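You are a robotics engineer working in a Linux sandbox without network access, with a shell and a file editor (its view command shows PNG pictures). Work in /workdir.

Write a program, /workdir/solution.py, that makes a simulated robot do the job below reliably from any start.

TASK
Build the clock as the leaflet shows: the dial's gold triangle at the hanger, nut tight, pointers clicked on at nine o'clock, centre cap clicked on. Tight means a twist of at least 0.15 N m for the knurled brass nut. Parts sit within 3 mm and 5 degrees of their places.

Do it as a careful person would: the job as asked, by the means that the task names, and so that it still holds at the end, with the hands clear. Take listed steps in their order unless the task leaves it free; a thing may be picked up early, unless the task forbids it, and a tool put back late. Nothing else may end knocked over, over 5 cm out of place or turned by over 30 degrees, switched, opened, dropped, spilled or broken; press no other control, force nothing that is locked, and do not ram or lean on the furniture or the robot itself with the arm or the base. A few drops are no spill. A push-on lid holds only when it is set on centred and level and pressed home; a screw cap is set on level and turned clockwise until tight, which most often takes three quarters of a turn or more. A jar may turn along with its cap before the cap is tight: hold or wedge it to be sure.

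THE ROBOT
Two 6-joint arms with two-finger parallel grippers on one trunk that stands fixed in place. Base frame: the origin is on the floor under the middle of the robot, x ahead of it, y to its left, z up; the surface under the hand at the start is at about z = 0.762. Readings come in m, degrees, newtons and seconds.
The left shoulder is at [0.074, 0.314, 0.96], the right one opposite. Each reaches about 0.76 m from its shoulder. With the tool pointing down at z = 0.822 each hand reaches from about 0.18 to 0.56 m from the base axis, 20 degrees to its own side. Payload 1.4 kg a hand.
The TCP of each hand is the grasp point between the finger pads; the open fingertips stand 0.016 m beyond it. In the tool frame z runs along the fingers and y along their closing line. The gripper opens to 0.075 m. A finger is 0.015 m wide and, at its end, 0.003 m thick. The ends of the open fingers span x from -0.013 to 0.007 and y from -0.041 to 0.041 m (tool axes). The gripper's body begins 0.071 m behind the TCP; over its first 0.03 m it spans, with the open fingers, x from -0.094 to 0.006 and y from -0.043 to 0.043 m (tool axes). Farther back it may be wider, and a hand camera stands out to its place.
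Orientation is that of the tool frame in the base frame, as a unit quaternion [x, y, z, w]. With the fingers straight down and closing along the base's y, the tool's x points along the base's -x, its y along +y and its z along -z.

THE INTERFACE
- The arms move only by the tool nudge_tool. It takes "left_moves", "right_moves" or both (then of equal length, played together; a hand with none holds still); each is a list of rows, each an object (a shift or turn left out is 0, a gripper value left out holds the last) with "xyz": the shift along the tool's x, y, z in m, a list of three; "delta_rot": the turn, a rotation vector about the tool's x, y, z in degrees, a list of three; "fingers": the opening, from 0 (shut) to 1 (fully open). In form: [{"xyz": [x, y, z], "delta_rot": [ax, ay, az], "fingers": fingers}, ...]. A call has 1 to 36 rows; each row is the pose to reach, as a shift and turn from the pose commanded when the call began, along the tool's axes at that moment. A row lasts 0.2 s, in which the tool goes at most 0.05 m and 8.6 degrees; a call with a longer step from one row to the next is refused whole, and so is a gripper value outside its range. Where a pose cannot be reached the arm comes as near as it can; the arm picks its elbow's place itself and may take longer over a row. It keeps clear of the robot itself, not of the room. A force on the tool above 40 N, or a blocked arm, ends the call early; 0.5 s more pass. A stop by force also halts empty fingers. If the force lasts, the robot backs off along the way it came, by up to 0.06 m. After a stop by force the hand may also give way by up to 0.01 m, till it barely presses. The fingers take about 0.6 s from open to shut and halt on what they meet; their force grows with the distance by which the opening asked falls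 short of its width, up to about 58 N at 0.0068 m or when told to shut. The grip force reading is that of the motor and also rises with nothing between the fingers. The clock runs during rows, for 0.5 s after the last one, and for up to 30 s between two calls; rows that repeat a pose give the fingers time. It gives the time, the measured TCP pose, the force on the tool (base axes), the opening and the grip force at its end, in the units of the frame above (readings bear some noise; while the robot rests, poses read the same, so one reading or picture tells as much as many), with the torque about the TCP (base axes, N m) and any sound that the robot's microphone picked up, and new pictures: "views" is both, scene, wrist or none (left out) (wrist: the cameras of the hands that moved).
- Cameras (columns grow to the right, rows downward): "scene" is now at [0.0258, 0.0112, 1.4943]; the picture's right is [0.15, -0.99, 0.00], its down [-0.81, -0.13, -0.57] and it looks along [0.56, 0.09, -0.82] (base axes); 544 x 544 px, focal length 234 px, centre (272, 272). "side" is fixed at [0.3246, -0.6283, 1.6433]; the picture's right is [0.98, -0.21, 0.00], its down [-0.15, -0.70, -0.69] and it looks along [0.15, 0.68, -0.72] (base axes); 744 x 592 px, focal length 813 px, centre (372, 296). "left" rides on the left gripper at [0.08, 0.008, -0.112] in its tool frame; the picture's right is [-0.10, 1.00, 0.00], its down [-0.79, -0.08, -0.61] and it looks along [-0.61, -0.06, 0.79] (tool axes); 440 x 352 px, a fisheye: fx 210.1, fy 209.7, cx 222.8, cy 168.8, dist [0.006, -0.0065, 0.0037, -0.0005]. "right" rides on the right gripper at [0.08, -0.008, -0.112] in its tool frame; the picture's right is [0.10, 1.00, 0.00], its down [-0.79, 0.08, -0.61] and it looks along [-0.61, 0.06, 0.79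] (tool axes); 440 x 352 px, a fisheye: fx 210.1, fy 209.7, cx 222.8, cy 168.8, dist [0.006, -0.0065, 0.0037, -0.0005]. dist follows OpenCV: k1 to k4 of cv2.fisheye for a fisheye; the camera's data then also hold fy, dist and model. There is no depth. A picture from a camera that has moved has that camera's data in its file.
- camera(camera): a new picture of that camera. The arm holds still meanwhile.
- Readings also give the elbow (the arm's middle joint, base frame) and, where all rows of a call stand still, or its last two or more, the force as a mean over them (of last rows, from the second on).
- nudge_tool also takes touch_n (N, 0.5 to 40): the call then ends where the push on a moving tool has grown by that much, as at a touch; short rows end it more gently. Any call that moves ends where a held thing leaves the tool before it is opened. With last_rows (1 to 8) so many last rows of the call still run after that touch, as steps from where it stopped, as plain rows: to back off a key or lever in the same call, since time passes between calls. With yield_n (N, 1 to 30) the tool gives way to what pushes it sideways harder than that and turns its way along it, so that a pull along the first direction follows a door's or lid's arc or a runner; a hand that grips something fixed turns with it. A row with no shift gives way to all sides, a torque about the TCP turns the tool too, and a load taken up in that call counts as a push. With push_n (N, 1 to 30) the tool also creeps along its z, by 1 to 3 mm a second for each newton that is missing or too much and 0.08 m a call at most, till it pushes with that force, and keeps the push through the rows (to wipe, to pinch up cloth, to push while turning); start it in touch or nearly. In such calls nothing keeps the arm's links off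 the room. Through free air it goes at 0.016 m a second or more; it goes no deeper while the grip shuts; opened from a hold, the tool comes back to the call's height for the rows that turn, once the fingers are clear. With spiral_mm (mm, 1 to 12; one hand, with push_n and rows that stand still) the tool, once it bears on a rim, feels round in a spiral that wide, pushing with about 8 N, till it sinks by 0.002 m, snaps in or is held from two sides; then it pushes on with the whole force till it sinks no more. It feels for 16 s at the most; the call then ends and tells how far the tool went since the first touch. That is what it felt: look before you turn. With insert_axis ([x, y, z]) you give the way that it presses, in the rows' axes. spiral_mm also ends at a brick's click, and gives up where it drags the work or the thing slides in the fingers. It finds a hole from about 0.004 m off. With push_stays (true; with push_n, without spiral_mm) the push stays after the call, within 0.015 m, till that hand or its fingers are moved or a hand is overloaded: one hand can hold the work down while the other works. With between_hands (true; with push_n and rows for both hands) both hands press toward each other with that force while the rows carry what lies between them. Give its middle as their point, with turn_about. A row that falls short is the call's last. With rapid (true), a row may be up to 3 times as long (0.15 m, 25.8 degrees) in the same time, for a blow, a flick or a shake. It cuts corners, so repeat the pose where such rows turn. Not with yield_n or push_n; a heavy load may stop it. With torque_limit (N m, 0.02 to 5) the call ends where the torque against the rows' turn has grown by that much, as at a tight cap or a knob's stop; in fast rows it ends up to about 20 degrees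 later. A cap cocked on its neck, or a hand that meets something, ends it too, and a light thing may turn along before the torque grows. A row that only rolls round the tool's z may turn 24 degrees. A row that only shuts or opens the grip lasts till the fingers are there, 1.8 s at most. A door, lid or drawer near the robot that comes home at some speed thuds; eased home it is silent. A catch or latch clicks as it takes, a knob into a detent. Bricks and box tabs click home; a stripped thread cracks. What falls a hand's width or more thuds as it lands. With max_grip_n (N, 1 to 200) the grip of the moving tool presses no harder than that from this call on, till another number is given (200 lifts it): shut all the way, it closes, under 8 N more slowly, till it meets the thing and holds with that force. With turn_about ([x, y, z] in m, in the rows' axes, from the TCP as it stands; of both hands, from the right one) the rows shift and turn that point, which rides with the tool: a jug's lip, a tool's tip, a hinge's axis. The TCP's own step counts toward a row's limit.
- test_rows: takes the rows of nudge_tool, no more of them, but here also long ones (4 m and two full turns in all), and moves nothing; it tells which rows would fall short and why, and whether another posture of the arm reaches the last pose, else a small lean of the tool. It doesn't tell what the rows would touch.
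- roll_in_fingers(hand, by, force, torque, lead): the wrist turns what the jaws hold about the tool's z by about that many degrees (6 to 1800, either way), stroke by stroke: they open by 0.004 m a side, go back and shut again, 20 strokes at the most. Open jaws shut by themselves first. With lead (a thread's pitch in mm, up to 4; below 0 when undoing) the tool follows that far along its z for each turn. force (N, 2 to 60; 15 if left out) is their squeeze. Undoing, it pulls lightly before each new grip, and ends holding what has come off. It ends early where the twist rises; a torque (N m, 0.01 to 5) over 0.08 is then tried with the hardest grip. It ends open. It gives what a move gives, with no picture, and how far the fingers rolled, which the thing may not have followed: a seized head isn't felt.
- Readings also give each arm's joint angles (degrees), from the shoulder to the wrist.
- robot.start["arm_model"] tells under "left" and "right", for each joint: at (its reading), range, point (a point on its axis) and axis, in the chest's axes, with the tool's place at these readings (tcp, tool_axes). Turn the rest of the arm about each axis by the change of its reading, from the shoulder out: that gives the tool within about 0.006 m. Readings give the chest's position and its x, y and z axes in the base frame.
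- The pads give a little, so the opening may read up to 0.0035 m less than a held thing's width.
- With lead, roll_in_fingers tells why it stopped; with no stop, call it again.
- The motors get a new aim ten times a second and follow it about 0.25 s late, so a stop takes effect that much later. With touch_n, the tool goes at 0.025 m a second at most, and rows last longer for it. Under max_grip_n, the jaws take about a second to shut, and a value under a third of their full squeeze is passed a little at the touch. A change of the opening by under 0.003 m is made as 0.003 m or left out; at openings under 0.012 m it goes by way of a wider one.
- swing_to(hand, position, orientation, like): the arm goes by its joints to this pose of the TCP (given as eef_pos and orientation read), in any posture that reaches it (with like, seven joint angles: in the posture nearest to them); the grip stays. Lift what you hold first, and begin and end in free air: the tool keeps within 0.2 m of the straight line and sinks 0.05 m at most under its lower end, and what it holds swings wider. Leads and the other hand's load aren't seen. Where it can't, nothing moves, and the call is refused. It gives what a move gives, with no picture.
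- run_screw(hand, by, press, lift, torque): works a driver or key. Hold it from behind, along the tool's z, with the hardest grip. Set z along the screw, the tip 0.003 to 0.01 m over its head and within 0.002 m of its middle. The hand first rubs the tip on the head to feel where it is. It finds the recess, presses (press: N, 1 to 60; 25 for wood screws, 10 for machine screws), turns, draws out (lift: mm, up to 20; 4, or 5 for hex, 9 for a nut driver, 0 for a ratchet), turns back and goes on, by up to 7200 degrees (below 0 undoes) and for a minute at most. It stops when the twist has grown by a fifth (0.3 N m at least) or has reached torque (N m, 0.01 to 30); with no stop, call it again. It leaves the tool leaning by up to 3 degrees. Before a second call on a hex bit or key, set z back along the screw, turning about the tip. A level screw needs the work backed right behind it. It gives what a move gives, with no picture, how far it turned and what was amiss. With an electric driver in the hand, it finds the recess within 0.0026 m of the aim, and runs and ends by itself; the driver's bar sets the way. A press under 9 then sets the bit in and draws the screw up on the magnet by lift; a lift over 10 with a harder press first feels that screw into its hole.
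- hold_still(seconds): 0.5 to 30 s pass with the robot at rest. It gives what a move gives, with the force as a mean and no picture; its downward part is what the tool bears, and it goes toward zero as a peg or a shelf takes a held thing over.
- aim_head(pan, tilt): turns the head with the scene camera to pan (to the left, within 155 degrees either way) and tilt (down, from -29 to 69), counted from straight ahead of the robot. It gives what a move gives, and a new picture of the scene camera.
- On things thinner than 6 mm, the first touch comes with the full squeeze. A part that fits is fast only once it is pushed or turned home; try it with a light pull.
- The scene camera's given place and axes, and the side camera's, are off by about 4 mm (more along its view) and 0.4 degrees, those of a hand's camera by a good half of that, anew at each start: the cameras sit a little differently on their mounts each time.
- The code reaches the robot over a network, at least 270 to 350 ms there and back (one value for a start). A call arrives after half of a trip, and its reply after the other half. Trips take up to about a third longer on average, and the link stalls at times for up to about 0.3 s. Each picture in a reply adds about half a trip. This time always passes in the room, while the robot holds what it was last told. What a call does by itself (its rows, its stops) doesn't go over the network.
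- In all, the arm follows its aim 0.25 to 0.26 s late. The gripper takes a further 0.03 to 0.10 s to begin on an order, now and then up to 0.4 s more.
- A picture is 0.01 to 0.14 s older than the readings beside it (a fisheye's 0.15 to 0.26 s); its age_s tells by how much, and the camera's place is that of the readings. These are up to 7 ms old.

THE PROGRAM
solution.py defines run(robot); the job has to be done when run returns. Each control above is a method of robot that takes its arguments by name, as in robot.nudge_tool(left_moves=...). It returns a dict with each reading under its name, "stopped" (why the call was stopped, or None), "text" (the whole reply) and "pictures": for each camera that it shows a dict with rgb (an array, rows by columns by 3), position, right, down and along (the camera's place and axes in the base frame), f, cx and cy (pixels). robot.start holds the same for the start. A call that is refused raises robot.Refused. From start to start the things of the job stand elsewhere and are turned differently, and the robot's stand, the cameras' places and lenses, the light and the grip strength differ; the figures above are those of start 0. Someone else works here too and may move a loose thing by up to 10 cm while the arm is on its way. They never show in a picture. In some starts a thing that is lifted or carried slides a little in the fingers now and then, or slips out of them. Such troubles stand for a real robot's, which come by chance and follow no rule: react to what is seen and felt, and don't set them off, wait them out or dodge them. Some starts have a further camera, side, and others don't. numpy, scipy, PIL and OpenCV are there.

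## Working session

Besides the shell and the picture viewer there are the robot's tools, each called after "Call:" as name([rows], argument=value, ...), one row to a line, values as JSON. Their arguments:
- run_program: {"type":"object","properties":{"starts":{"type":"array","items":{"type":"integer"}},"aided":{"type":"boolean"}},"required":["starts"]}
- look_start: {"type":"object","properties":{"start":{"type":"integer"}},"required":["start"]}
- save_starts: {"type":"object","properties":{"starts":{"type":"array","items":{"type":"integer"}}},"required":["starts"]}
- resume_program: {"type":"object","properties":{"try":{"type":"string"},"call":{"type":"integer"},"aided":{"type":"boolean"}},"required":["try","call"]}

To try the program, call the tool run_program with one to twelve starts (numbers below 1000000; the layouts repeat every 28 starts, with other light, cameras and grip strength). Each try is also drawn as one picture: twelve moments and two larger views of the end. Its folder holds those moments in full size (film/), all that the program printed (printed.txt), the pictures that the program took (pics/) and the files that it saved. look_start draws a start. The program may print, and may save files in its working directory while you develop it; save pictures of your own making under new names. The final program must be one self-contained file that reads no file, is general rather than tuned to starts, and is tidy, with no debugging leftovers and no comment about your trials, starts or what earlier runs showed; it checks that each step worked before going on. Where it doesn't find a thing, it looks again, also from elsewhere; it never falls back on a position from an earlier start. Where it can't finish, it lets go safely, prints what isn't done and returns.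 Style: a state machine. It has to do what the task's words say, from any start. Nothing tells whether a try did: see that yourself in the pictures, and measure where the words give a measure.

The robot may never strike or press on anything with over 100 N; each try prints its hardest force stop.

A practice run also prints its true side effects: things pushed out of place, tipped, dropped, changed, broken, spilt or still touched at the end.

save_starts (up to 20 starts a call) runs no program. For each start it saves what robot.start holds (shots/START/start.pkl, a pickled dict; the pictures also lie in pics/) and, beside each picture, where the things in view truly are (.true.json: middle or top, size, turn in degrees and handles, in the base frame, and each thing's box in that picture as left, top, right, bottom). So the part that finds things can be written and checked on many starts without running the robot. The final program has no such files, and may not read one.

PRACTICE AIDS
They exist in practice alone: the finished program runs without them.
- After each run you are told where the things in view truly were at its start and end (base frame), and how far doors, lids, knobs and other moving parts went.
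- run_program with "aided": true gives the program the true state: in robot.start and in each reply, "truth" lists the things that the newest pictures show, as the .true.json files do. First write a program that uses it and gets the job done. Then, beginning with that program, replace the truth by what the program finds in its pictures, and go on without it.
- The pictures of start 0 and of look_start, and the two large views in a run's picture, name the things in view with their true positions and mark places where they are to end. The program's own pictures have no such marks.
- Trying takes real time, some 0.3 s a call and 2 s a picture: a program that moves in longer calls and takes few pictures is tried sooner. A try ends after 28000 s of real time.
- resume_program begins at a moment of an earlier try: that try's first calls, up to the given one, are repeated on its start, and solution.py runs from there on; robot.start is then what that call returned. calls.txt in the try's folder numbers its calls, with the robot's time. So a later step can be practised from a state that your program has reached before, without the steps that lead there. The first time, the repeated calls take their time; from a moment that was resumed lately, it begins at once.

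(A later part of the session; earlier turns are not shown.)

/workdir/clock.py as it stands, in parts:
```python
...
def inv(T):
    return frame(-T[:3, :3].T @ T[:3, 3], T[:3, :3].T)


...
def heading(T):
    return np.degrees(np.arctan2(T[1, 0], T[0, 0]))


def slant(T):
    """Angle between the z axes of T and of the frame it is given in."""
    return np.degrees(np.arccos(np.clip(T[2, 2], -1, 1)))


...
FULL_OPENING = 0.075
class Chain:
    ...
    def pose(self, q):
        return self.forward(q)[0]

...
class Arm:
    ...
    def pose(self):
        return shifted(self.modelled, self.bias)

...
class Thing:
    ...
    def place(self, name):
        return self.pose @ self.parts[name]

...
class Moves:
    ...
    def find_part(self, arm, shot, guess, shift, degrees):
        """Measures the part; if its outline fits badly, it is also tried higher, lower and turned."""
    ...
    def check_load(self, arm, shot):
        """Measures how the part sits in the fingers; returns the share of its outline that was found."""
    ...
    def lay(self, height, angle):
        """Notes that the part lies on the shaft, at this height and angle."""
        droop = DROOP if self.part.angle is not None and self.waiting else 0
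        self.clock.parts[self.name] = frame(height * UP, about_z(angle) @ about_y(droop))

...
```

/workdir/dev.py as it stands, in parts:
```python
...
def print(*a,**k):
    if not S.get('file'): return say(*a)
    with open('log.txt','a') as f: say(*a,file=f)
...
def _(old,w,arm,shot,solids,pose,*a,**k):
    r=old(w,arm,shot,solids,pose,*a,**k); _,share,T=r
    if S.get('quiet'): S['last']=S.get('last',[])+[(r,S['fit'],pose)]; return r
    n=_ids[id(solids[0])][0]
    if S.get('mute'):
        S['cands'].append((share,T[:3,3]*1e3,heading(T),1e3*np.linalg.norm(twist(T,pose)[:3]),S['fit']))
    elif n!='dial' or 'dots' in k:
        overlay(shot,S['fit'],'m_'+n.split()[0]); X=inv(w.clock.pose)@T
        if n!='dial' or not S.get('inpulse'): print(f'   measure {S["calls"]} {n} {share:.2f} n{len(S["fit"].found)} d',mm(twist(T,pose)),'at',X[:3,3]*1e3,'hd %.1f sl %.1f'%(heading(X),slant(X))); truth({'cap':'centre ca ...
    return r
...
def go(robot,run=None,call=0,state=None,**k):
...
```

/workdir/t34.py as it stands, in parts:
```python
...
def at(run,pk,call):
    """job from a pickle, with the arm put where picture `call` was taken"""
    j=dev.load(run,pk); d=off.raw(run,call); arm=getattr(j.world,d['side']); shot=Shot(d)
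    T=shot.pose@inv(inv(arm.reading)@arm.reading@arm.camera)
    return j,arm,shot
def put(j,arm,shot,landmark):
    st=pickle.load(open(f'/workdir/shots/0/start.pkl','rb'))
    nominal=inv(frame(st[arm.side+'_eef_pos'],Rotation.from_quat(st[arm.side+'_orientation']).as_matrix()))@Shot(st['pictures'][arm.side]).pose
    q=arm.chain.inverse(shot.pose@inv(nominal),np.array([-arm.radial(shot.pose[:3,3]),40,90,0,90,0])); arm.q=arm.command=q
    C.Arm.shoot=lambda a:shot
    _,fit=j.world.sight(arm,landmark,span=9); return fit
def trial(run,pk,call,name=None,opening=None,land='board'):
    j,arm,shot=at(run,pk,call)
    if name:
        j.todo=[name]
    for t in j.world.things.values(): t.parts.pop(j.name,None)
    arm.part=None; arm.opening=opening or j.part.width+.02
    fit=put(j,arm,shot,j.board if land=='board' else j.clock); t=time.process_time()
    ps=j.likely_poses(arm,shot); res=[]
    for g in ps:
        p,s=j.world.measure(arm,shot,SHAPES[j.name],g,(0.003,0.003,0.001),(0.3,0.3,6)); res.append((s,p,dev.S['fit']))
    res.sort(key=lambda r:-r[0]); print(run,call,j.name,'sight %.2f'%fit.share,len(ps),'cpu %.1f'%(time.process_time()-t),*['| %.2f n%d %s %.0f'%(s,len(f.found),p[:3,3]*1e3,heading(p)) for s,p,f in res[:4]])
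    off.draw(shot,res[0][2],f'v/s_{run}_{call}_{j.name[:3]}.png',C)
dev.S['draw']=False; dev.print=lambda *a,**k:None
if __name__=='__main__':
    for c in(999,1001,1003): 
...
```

```bash
cd /workdir; cat > t38.py <<'E'
"""find_part on stored pictures, part in hand or on the shaft"""
import off,dev,sys,time,pickle
import clock as C
from clock import *
from builtins import print
from t34 import at,put
dev.S['draw']=False; dev.print=lambda *a,**k:None
def inhand(run,pk,calls,opening):
    for c in calls:
        j,arm,shot=at(run,pk,c); arm.opening=opening
        dev.S['shot']=shot; put(j,arm,shot,j.clock); t=time.process_time()
        sh=j.check_load(arm,shot); X=inv(j.clock.pose)@arm.pose@arm.load
        print(run,c,'%.2f'%sh,X[:3,3]*1e3,'hd %.1f sl %.1f'%(heading(X),slant(X)),'cpu %.1f'%(time.process_time()-t))
def onshaft(run,pk,calls):
    for c in calls:
        j,arm,shot=at(run,pk,c); arm.opening=FULL_OPENING; j.faults=[]
        j.lay(j.clock.parts[j.name][2,3],heading(j.clock.parts[j.name]))
        dev.S['shot']=shot; put(j,arm,shot,j.clock); t=time.process_time()
        _,sh,p=j.find_part(arm,shot,j.clock.place(j.name),(0.0003, 0.001, 0.002), (0.5, 0.5, 5)); X=inv(j.clock.pose)@p
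        print(run,c,j.name,'waiting',j.waiting,'%.2f'%sh,X[:3,3]*1e3,'hd %.1f sl %.1f'%(heading(X),slant(X)),'cpu %.1f'%(time.process_time()-t))
if __name__=='__main__':
    inhand('036_start4',797,[800,802,804,821,852,869,871,873,875],.0137)
E
python3 t38.py; for s in 24 25 15; do echo "--- $s"; awk '/^== inspect_(hour|minute)/{f=1;print;next} /^== /{f=0} f' runs/036_start$s/log.txt | grep -v -e 'dial ' -e sight | cut -c1-170; done
```

```text
036_start4 800 1.00 [-0.1 -3.2 65.7] hd 19.2 sl 0.6 cpu 0.5
036_start4 802 0.96 [ 1.9  1.2 53.7] hd 20.5 sl 1.1 cpu 0.6
036_start4 804 1.00 [ 0.   1.1 43.8] hd 20.6 sl 2.2 cpu 0.5
036_start4 821 1.00 [-3.6 -1.3 43.9] hd 20.4 sl 1.5 cpu 0.6
036_start4 852 1.00 [-0.4 -0.  44.7] hd 19.6 sl 0.4 cpu 0.6
036_start4 869 1.00 [-1.8 -1.1 31.6] hd 19.1 sl 2.6 cpu 0.5
036_start4 871 0.89 [-1.9 -1.2 32.2] hd 10.3 sl 3.4 cpu 0.6
036_start4 873 1.00 [-1.7 -1.2 32.2] hd 10.2 sl 3.1 cpu 0.5
036_start4 875 0.94 [-1.8 -0.9 31.6] hd 6.6 sl 0.9 cpu 0.5
--- 24
== inspect_hour call 1143 pics 411 t 1723.5 real 4073
   measure 1147 hour pointer 0.76 n58 d [ 0.3 -0.2  0.  -1.   0.   8.8] at [ 0.3 -0.2 22.8] hd 97.6 sl 1.0
      T hour pointer [529.  28. 843.] yaw -88.0 tilt 6 [0.837, 0.849]
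== inspect_hour call 1222 pics 447 t 1822.2 real 4234
   measure 1226 hour pointer 0.90 n69 d [-0.   0.3  0.3 -0.6 -0.2  6.6] at [-0.   0.3 23.1] hd 96.4 sl 0.6
      T hour pointer [530.  28. 843.] yaw -90.0 tilt 6 [0.837, 0.849]
== inspect_hour call 1311 pics 489 t 1923.1 real 4422
   measure 1315 hour pointer 0.88 n66 d [ 0.   0.3  0.3 -0.6 -0.1  5.6] at [ 0.   0.3 23.1] hd 95.5 sl 0.6
      T hour pointer [530.  28. 843.] yaw -91.0 tilt 6 [0.837, 0.849]
== inspect_hour call 1369 pics 515 t 1993.1 real 4559
   measure 1373 hour pointer 0.86 n69 d [-0.   0.3  0.1 -0.5 -0.2  4.7] at [-0.   0.3 22.9] hd 94.0 sl 0.6
      T hour pointer [531.  28. 843.] yaw -92.0 tilt 6 [0.837, 0.849]
== inspect_hour call 1476 pics 565 t 2119.5 real 4790
   measure 1480 hour pointer 0.80 n59 d [ 0.1 -0.1  0.2 -0.6  0.   8.5] at [ 0.1 -0.1 23. ] hd 97.0 sl 0.6
      T hour pointer [531.  28. 843.] yaw -90.0 tilt 6 [0.837, 0.849]
== inspect_hour call 1597 pics 623 t 2260.5 real 5047
   measure 1601 hour pointer 0.90 n70 d [-0.   0.3  0.2 -0.7 -0.2  7.2] at [-0.   0.3 23. ] hd 95.7 sl 0.7
      T hour pointer [530.  28. 843.] yaw -90.0 tilt 6 [0.837, 0.849]
== inspect_hour call 1671 pics 657 t 2345.6 real 5181
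   measure 1675 hour pointer 0.88 n69 d [-0.   0.3  0.2 -0.6 -0.2  7. ] at [-0.   0.3 23. ] hd 96.8 sl 0.6
      T hour pointer [530.  28. 843.] yaw -90.0 tilt 6 [0.837, 0.849]
hour pointer: 6 fresh starts with the hour pointer were not enough
== inspect_hour call 1679 pics 658 t 2358.9 real 5189
   measure 1682 hour pointer 0.99 n71 d [-0.1  0.2  0.3 -0.3 -0.4  0.7] at [-0.1  0.2 23.1] hd 97.5 sl 0.5
      T hour pointer [530.  28. 843.] yaw -90.0 tilt 6 [0.837, 0.849]
hour pointer: 6 fresh starts with the hour pointer were not enough
== inspect_hour call 1686 pics 659 t 2369.6 real 5196
   measure 1689 hour pointer 0.78 n67 d [-0.1  0.1  0.2 -0.5 -0.1 -2. ] at [-0.1  0.1 23. ] hd 95.5 sl 0.5
      T hour pointer [530.  28. 843.] yaw -90.0 tilt 6 [0.837, 0.849]
hour pointer: 6 fresh starts with the hour pointer were not enough
--- 25
== inspect_hour call 772 pics 277 t 1223.1 real 2479
   measure 776 hour pointer 0.75 n53 d [ 0.2 -0.1 -0.3 -0.9 -0.   4.1] at [ 0.2 -0.1 22.5] hd 92.7 sl 0.9
      T hour pointer [530. 128. 843.] yaw -90.0 tilt 6 [0.837, 0.849]
== inspect_hour call 796 pics 283 t 1266.4 real 2547
   measure 800 hour pointer 0.94 n71 d [ 0.   0.1 -1.4  0.1 -0.1 -4.5] at [ 0.   0.1 21.4] hd 88.1 sl 0.2
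      T hour pointer [531. 128. 843.] yaw -92.0 tilt 0 [0.839, 0.846]
hour pointer: done
== inspect_minute call 881 pics 322 t 1376.3 real 2723
   measure 885 minute pointer 0.82 n55 d [-0.1  0.2  0.5 -0.   0.6 -6.8] at [-0.1  0.2 30.8] hd -7.2 sl 0.6
      T nute pointer [558. 111. 850.] yaw -89.0 tilt 6 [0.843, 0.857]
== inspect_minute call 907 pics 332 t 1429.4 real 2784
   measure 910 minute pointer 0.70 n40 d [-0.  -0.1  1.4  0.1 -0.2  3.4] at [ 1.8 -0.9 31.7] hd 8.3 sl 0.2
      T nute pointer [558. 111. 850.] yaw -89.0 tilt 6 [0.843, 0.857]
== inspect_minute call 1379 pics 569 t 1927.0 real 4412
   measure 1383 minute pointer 0.56 n39 d [-0.  -0.1  1.5 -0.  -0.1  1.6] at [-0.  -0.1 31.8] hd 1.7 sl 0.1
      T nute pointer [555. 120. 850.] yaw -67.0 tilt 6 [0.843, 0.857]
== inspect_minute call 1409 pics 578 t 1969.1 real 4519
   measure 1413 minute pointer 0.57 n37 d [-0.   0.  -1.  -0.  -0.  -4.1] at [-0.   0.  29.3] hd -2.5 sl 0.0
      T nute pointer [556. 118. 851.] yaw -71.0 tilt 0 [0.847, 0.854]
minute pointer: done
--- 15
== inspect_hour call 918 pics 346 t 1368.5 real 2809
   measure 922 hour pointer 0.82 n55 d [ 0.1 -0.1 -0.5 -0.7 -0.   2.3] at [ 0.1 -0.1 22.3] hd 92.9 sl 0.7
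      T hour pointer [531.  78. 843.] yaw -92.0 tilt 6 [0.837, 0.849]
== inspect_hour call 959 pics 360 t 1428.7 real 2955
   measure 963 hour pointer 0.93 n69 d [-0.   0.2 -1.3  0.1 -0.3 -2.9] at [-0.   0.2 21.5] hd 89.9 sl 0.4
      T hour pointer [531.  78. 843.] yaw -92.0 tilt 0 [0.839, 0.846]
hour pointer: done
== inspect_minute call 1142 pics 450 t 1634.9 real 3505
   measure 1146 minute pointer 0.82 n50 d [-0.1  0.2  0.6  0.   0.3 -4.5] at [-0.1  0.2 30.9] hd -2.0 sl 0.3
      T nute pointer [557.  62. 850.] yaw -86.0 tilt 6 [0.843, 0.857]
== inspect_minute call 1171 pics 458 t 1682.7 real 3594
   measure 1175 minute pointer 0.98 n46 d [ 0.   0.1 -0.8 -0.1  0.1  6.3] at [ 0.   0.1 29.5] hd 4.3 sl 0.2
      T nute pointer [558.  61. 851.] yaw -87.0 tilt 0 [0.847, 0.854]
minute pointer: done
```

```bash
cd /workdir; cat > t39.py <<'E'
from t38 import *
for pk,c,t in((1143,1147,92),(1222,1226,90),(1311,1315,89),(1369,1373,88),(1476,1480,90),(1597,1601,90)): print(t,end=' '); onshaft('036_start24',pk,[c])
for pk,c,t in((772,776,90),(796,800,88),(881,885,1),(907,910,1),(1379,1383,23),(1409,1413,19)): print(t,end=' '); onshaft('036_start25',pk,[c])
for pk,c,t in((918,922,88),(959,963,88),(1142,1146,4),(1171,1175,3)): print(t,end=' '); onshaft('036_start15',pk,[c])
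print(6,end=' ');onshaft('036_start4',882,[886])
E
python3 t39.py
```

```text
92 036_start24 1147 hour pointer waiting True 0.95 [ 0.2 -0.3 23.1] hd 92.0 sl 5.7 cpu 0.0
90 036_start24 1226 hour pointer waiting True 0.93 [-0.1 -0.1 23.1] hd 90.0 sl 6.0 cpu 0.0
89 036_start24 1315 hour pointer waiting True 0.89 [-0.  -0.1 23. ] hd 89.2 sl 5.9 cpu 0.0
88 036_start24 1373 hour pointer waiting True 0.90 [-0.  -0.1 22.9] hd 87.8 sl 6.0 cpu 0.0
90 036_start24 1480 hour pointer waiting True 0.94 [ 0.1 -0.2 22.9] hd 89.6 sl 5.7 cpu 0.0
90 036_start24 1601 hour pointer waiting True 0.94 [-0.1 -0.1 23.1] hd 89.4 sl 6.0 cpu 0.0
90 036_start25 776 hour pointer waiting True 1.00 [ 0.  -0.1 23. ] hd 88.6 sl 5.4 cpu 0.0
88 036_start25 800 hour pointer waiting False 0.94 [ 0.   0.1 21.4] hd 88.1 sl 0.2 cpu 0.0
1 036_start25 885 minute pointer waiting True 1.00 [ 0.1 -0.1 30.9] hd -0.1 sl 5.9 cpu 0.0
1 036_start25 910 minute pointer waiting True 0.69 [-0.  -0.2 31.1] hd -0.0 sl 6.0 cpu 0.5
23 036_start25 1383 minute pointer waiting True 0.98 [-0.  -0.  31.4] hd 22.3 sl 6.0 cpu 0.6
19 036_start25 1413 minute pointer waiting False 0.98 [-0.   0.  29.3] hd 17.7 sl 0.0 cpu 0.5
88 036_start15 922 hour pointer waiting True 0.96 [ 0.  -0.1 22.8] hd 89.1 sl 5.6 cpu 0.0
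88 036_start15 963 hour pointer waiting False 0.93 [-0.   0.2 21.5] hd 89.9 sl 0.4 cpu 0.0
4 036_start15 1146 minute pointer waiting True 0.95 [-0.1  0.  30.8] hd 6.4 sl 5.9 cpu 0.0
3 036_start15 1175 minute pointer waiting False 0.98 [ 0.   0.1 29.5] hd 4.3 sl 0.2 cpu 0.0
6 036_start4 886 minute pointer waiting False 1.00 [ 0.  -0.1 29.3] hd 6.3 sl 0.2 cpu 0.0
```

```bash
cd /workdir; cat mock.py
```

```text
"""kinematic mock: checks reach and python errors of the whole job on all layouts"""
import sys,pickle,time,types
import clock as C
from clock import *
np.set_printoptions(precision=0,suppress=True,linewidth=220)
lay=np.load('v/layout.npy')
class Robot:
    class Refused(Exception): pass
    def __init__(s,n):
        s.start=pickle.load(open(f'shots/{n}/start.pkl','rb')); s.r={k:v for k,v in s.start.items()}; s.l=lay[n%28]
        s.ch={d:Chain(s.start,d) for d in('left','right')}; s.q={d:np.array(s.start[d+'_joint angles'])[JOINTS] for d in s.ch}
        s.aim={d:frame(s.start[d+'_eef_pos'],Rotation.from_quat(s.start[d+'_orientation']).as_matrix()) for d in s.ch}; s.c=dict(s.q); s.n=0; s.notes=[]; s.dial=30.; s.turn=0; s.bear=0; s.hard=0; s.dropped=set(); s.rng=np.random.default_rng(n+SEED); s.empty=False
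    def nudge_tool(s,**k):
        s.n+=1; d='left' if 'left_moves' in k else 'right'; A=s.aim[d]; ch=s.ch[d]; r=dict(s.r,stopped=None); last=A; j=s.job; assert 0<len(k[d+'_moves'])<=36
        for row in k[d+'_moves']:
            T=A@frame(row['xyz'],rotation(np.radians(row['delta_rot']))); t=twist(T,last); last=T
            assert np.linalg.norm(t[:3])<=.05 and np.degrees(np.linalg.norm(t[3:]))<=8.6
            c=ch.inverse(T,s.c[d])
            if c is None or min((c-ch.low).min(),(ch.high-c).min())<-.01: s.notes.append(f'ROW! {s.state} {j.name} {d} {c}'); continue
            s.c[d]=c
            if not s.bear: s.q[d]=np.clip(s.q[d],c-FRICTION,c+FRICTION)
            if 'fingers' in row:
                w=row['fingers']*.075
                s.r[d+'_gripper_width']=w if w>0 or s.state=='turn_dial' else j.part.width-.001
            tip=apply(ch.pose(s.q[d]),CORNER); o=s.ch['left' if d=='right' else 'right'].pose(s.q['left' if d=='right' else 'right'])
            s.near=min(getattr(s,'near',9),np.linalg.norm(o[:3,3]-tip))
        s.aim[d]=last; r=s.put(d)
        if s.bear: s.bear+=1
        if s.bear>6 and s.state==('push' if PUSH else 'press'): r['heard']='snap'
        if s.state=='tighten': s.hard+=1; r[d+'_ft_torque']=[0,0,.3*(s.hard>30)]
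        if s.state=='thread' and j.name in DROP and j.name not in s.dropped:
            s.dropped.add(j.name); s.r[d+'_gripper_width']=r[d+'_gripper_width']=0; r['stopped']='left'
            for e in s.ch: s.aim[e]=s.ch[e].pose(s.q[e]); s.c[e]=s.q[e]
        return r
    def put(s,d):
        T=s.ch[d].pose(s.q[d]); s.r[d+'_eef_pos']=T[:3,3]; s.r[d+'_orientation']=Rotation.from_matrix(T[:3,:3]).as_quat(); s.r[d+'_joint angles']=np.insert(s.q[d],2,0); return dict(s.r,stopped=None)
    def camera(s,camera): return dict(s.r,stopped=None)
def find(j,wanted,again=False):
    for a in j.world.arms: j.park(a)
    l=j.world.robot.l
    for n,(x,y,a) in {'clock':(.53,l[1],0),'dial board':(l[2],l[1]+l[3],l[4]),'pointer board':(l[5],l[1]+l[6],l[7])}.items(): j.world.settle(j.world.things[n],frame([x,y,0],about_z(a)))
C.Moves.find=find
class F:
    share=1
    def __init__(s,shot,b,g,*a,**k): s.pose=g
C.Fit=F; C.Thing.share_of=lambda *a:1; C.Arm.shoot=lambda a:None
C.World.sight=lambda *a,**k:(None,F(None,None,np.eye(4)))
C.triangle_angle=lambda *a:(0,1)
import os
PUSH=os.environ.get('PUSH'); SEED=int(os.environ.get('SEED',0)); DROP=[n for n in PARTS if n[:3] in os.environ.get('DROP','')]
obear=C.Moves.bear_down
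def bear(j,*a,**k):
    j.world.robot.bear=1; obear(j,*a,**k); j.world.robot.bear=0
C.Moves.bear_down=bear
def likely(j,arm,shot):
    g=j.world.robot.rng; u=g.random()**2; p=(1-u)*(j.board.pose@j.part.home)[:3,3]+u*j.shaft+g.normal(size=3)*.025
    b=np.abs(apply(inv(j.board.pose),p)[:2]); r=np.hypot(*(p-j.shaft)[:2])
    p[2]=.828 if r<.07 and 'dial' in j.clock.parts else BOARD_TOP if (b<BOARD_HALF).all() else .74
    a=g.uniform(-180,180); j.world.robot.notes.append(f'[drop r{r*1e3:.0f} z{p[2]:.3f} {a:.0f}]'); return [frame(p,about_z(a))]
C.Moves.likely_poses=likely
C.World.measure=lambda w,arm,shot,solids,pose,*a,**k:Finding(9,1,pose)
C.Moves.see_dial=lambda j,arm,g,span=0: frame(g[:3,3],about_z(j.world.robot.dial))
def survey_part(j,arm): j.overlook(arm,20*j.variation,back=.01,height=.08); return j.clock.parts[j.name]
C.Moves.survey_part=survey_part
def pulse(a,shift,az,point,look,joints):
    r=a.world.robot; J=about_z(az).T@np.radians(a.jacobian(point)[:3]); m=list(joints); d=np.zeros(6); d[m]=np.linalg.solve(J[:,m],np.r_[shift,0][:3])
    r.q[a.side]=r.q[a.side]+d; a.read(r.put(a.side)); look()
    u=unit(J[:,m[1]]),unit(J[:,m[2]]); r.cond[r.state[:2]+r.job.name[:2]]=(a.side[0],round(a.q[2]),round(np.degrees(np.arccos(abs(u[0]@u[1])))))
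C.Arm.pulse=pulse
orub=C.Moves.rub
def rub(j,arm,by): orub(j,arm,by); j.world.robot.dial+=by*.9
C.Moves.rub=rub
ostep=C.Job.step
def step(j,st):
    r=j.world.robot; r.state=st
    if st=='tighten' and not r.turn and UNDO: r.turn=1; j.world.tie(j.clock,j.world.hanger,-5); r.dial=-5
    if st=='thread': r.notes.append(f'{j.name[:2]}:{j.arm.side[0]}{j.grasp[0]}/{j.grasp[1]:.0f}')
    if st=='tighten': r.notes.append(f'sw:{j.arm.side[0]}{np.array(j.strokes)}')
    return ostep(j,st)
C.Job.step=step
UNDO=os.environ.get('UNDO')
for n in map(int,sys.argv[1:]):
    r=Robot(n); r.cond={}; j=r.job=Job(r); out=[]; C.print=lambda x:out.append(x); t=time.time(); j.run()
    print(n,'y%.2f'%r.l[1],*[x for x in out if not x.endswith('done')],'calls',r.n,'near %.3f'%r.near,*dict.fromkeys(r.notes),'| minJ3',min(r.cond.items(),key=lambda x:x[1][1]),'cond',min(r.cond.items(),key=lambda x:x[1][2]),'%.0fs'%(time.time()-t),flush=True)
```

```bash
cd /workdir; (python3 mock.py 0 1 2 3 8 > v/m1.txt 2>&1; PUSH=1 python3 mock.py 0 9 20 25 >> v/m1.txt 2>&1) & (DROP="hou cap was" SEED=1 python3 mock.py 0 1 5 > v/m2.txt 2>&1; DROP="min nut spa" SEED=2 python3 mock.py 2 16 7 >> v/m2.txt 2>&1; UNDO=1 python3 mock.py 4 >> v/m2.txt 2>&1) ; wait; cut -c1-420 v/m1.txt v/m2.txt
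```

```text
0 y0.16 The clock is built. calls 357 near 0.099 sp:l26/-17 wa:l26/-17 nu:l40/-17 sw:l[ 28.  33. -72.] ho:r48/47 mi:l36/-25 ca:l26/-17 | minJ3 ('thho', ('r', 47, 44)) cond ('feho', ('r', 100, 38)) 30s
1 y-0.04 The clock is built. calls 356 near 0.105 sp:l30/-36 wa:l32/-36 nu:r26/29 sw:r[ 28.  74. -26.] ho:r32/46 mi:r26/28 ca:r26/29 | minJ3 ('thsp', ('l', 44, 60)) cond ('fewa', ('l', 120, 42)) 31s
2 y0.01 The clock is built. calls 358 near 0.104 sp:l26/-32 wa:l26/-32 nu:r28/33 sw:l[ 36.  18. -87.] ho:r28/48 mi:r28/33 ca:r30/33 | minJ3 ('thho', ('r', 47, 63)) cond ('feca', ('r', 106, 47)) 37s
3 y0.06 The clock is built. calls 358 near 0.103 sp:l26/-27 wa:l26/-27 nu:r34/37 sw:l[ 28.  23. -82.] ho:r34/46 mi:r36/36 ca:r36/37 | minJ3 ('thnu', ('r', 48, 57)) cond ('feca', ('r', 112, 41)) 30s
8 y0.11 The clock is built. calls 361 near 0.102 sp:l26/-22 wa:l26/-22 nu:r42/41 sw:l[ 28.  28. -77.] ho:r42/46 mi:l38/-34 ca:l26/-22 | minJ3 ('thnu', ('r', 52, 50)) cond ('fenu', ('r', 88, 39)) 30s
0 y0.16 The clock is built. calls 404 near 0.099 sp:l26/-17 wa:l26/-17 nu:l40/-17 sw:l[ 28.  33. -72.] ho:r48/47 mi:l36/-25 ca:l26/-17 | minJ3 ('thho', ('r', 47, 44)) cond ('feho', ('r', 100, 38)) 30s
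9 y-0.04 The clock is built. calls 403 near 0.105 sp:l30/-36 wa:l32/-36 nu:r26/29 sw:r[ 28.  74. -26.] ho:r26/49 mi:r26/27 ca:r26/29 | minJ3 ('thsp', ('l', 44, 60)) cond ('fewa', ('l', 106, 45)) 31s
20 y0.01 The clock is built. calls 410 near 0.104 sp:l26/-32 wa:l26/-32 nu:r28/33 sw:l[ 36.  18. -87.] ho:r28/46 mi:r28/31 ca:r30/33 | minJ3 ('thho', ('r', 48, 63)) cond ('feca', ('r', 112, 46)) 32s
25 y0.11 The clock is built. calls 408 near 0.102 sp:l26/-22 wa:l26/-22 nu:r42/41 sw:l[ 28.  28. -77.] ho:r42/48 mi:r42/38 ca:l28/-22 | minJ3 ('thho', ('r', 51, 50)) cond ('femi', ('r', 129, 37)) 27s
0 y0.16 washer: left hour pointer: left cap: left The clock is built. calls 411 near 0.099 sp:l26/-17 wa:l26/-17 [drop r150 z0.740 -68] nu:l40/-17 sw:l[ 28.  33. -72.] ho:r48/46 [drop r274 z0.749 -170] ho:l44/-47 mi:l36/-26 ca:l26/-17 [drop r107 z0.740 -71] ca:r52/44 | minJ3 ('fenu', ('l', 55, 43)) cond ('feca', ('r', 75, 41)) 47s
1 y-0.04 washer: left hour pointer: left cap: left The clock is built. calls 395 near 0.105 sp:l30/-36 wa:l32/-36 [drop r214 z0.749 36] wa:l34/-36 nu:r26/29 sw:r[ 28.  74. -26.] ho:r32/45 [drop r132 z0.740 57] ho:r44/59 mi:r26/27 ca:r26/29 [drop r138 z0.740 -28] ca:r36/29 | minJ3 ('thsp', ('l', 44, 60)) cond ('feho', ('r', 104, 37)) 37s
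5 y0.06 washer: left washer: neither hand can get at it washer: neither hand can get at it washer: neither hand can get at it washer: neither hand can get at it washer: neither hand can get at it Not done: the washer is not fitted; the nut is not fitted; the hour pointer is not fitted; the minute pointer is not fitted; the cap is not fitted. calls 99 near 0.103 sp:l26/-27 wa:l26/-27 [drop r72 z0.740 63] | minJ3 ('ths
2 y0.01 spacer: left spacer: neither hand can get at it spacer: neither hand can get at it spacer: neither hand can get at it spacer: neither hand can get at it spacer: neither hand can get at it Not done: the spacer is not fitted; the dial is not fitted; the washer is not fitted; the nut is not fitted; the hour pointer is not fitted; the minute pointer is not fitted; the cap is not fitted. calls 34 near 0.571 sp:l26
16 y0.11 spacer: left nut: left minute pointer: left The clock is built. calls 411 near 0.102 sp:l26/-22 [drop r174 z0.749 169] wa:l26/-22 nu:r42/41 [drop r135 z0.740 -136] nu:r44/41 sw:l[ 28.  28. -77.] ho:r42/45 mi:r42/38 [drop r253 z0.749 161] mi:r46/71 ca:l32/-22 | minJ3 ('thmi', ('r', 43, 53)) cond ('fenu', ('r', 83, 37)) 40s
7 y0.06 spacer: left spacer: neither hand can get at it spacer: neither hand can get at it spacer: neither hand can get at it spacer: neither hand can get at it spacer: neither hand can get at it Not done: the spacer is not fitted; the dial is not fitted; the washer is not fitted; the nut is not fitted; the hour pointer is not fitted; the minute pointer is not fitted; the cap is not fitted. calls 34 near 0.568 sp:l26
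4 y0.06 The clock is built. calls 455 near 0.103 sp:l26/-27 wa:l26/-27 nu:r34/37 sw:l[ 28.  23. -82.] ho:r34/47 mi:r36/35 ca:r36/37 | minJ3 ('thho', ('r', 47, 57)) cond ('femi', ('r', 128, 39)) 33s
```

```bash
cd /workdir; cp -r src src_v037; cp clock.py clock037.py; cat > solution.py <<'E'
import sys
sys.path.insert(0,'/workdir')
import dev
def run(robot):
    dev.go(robot,verbose=True,limit=6500)
E
cp solution.py sol_dev037.py
```

```text
(no output)
```

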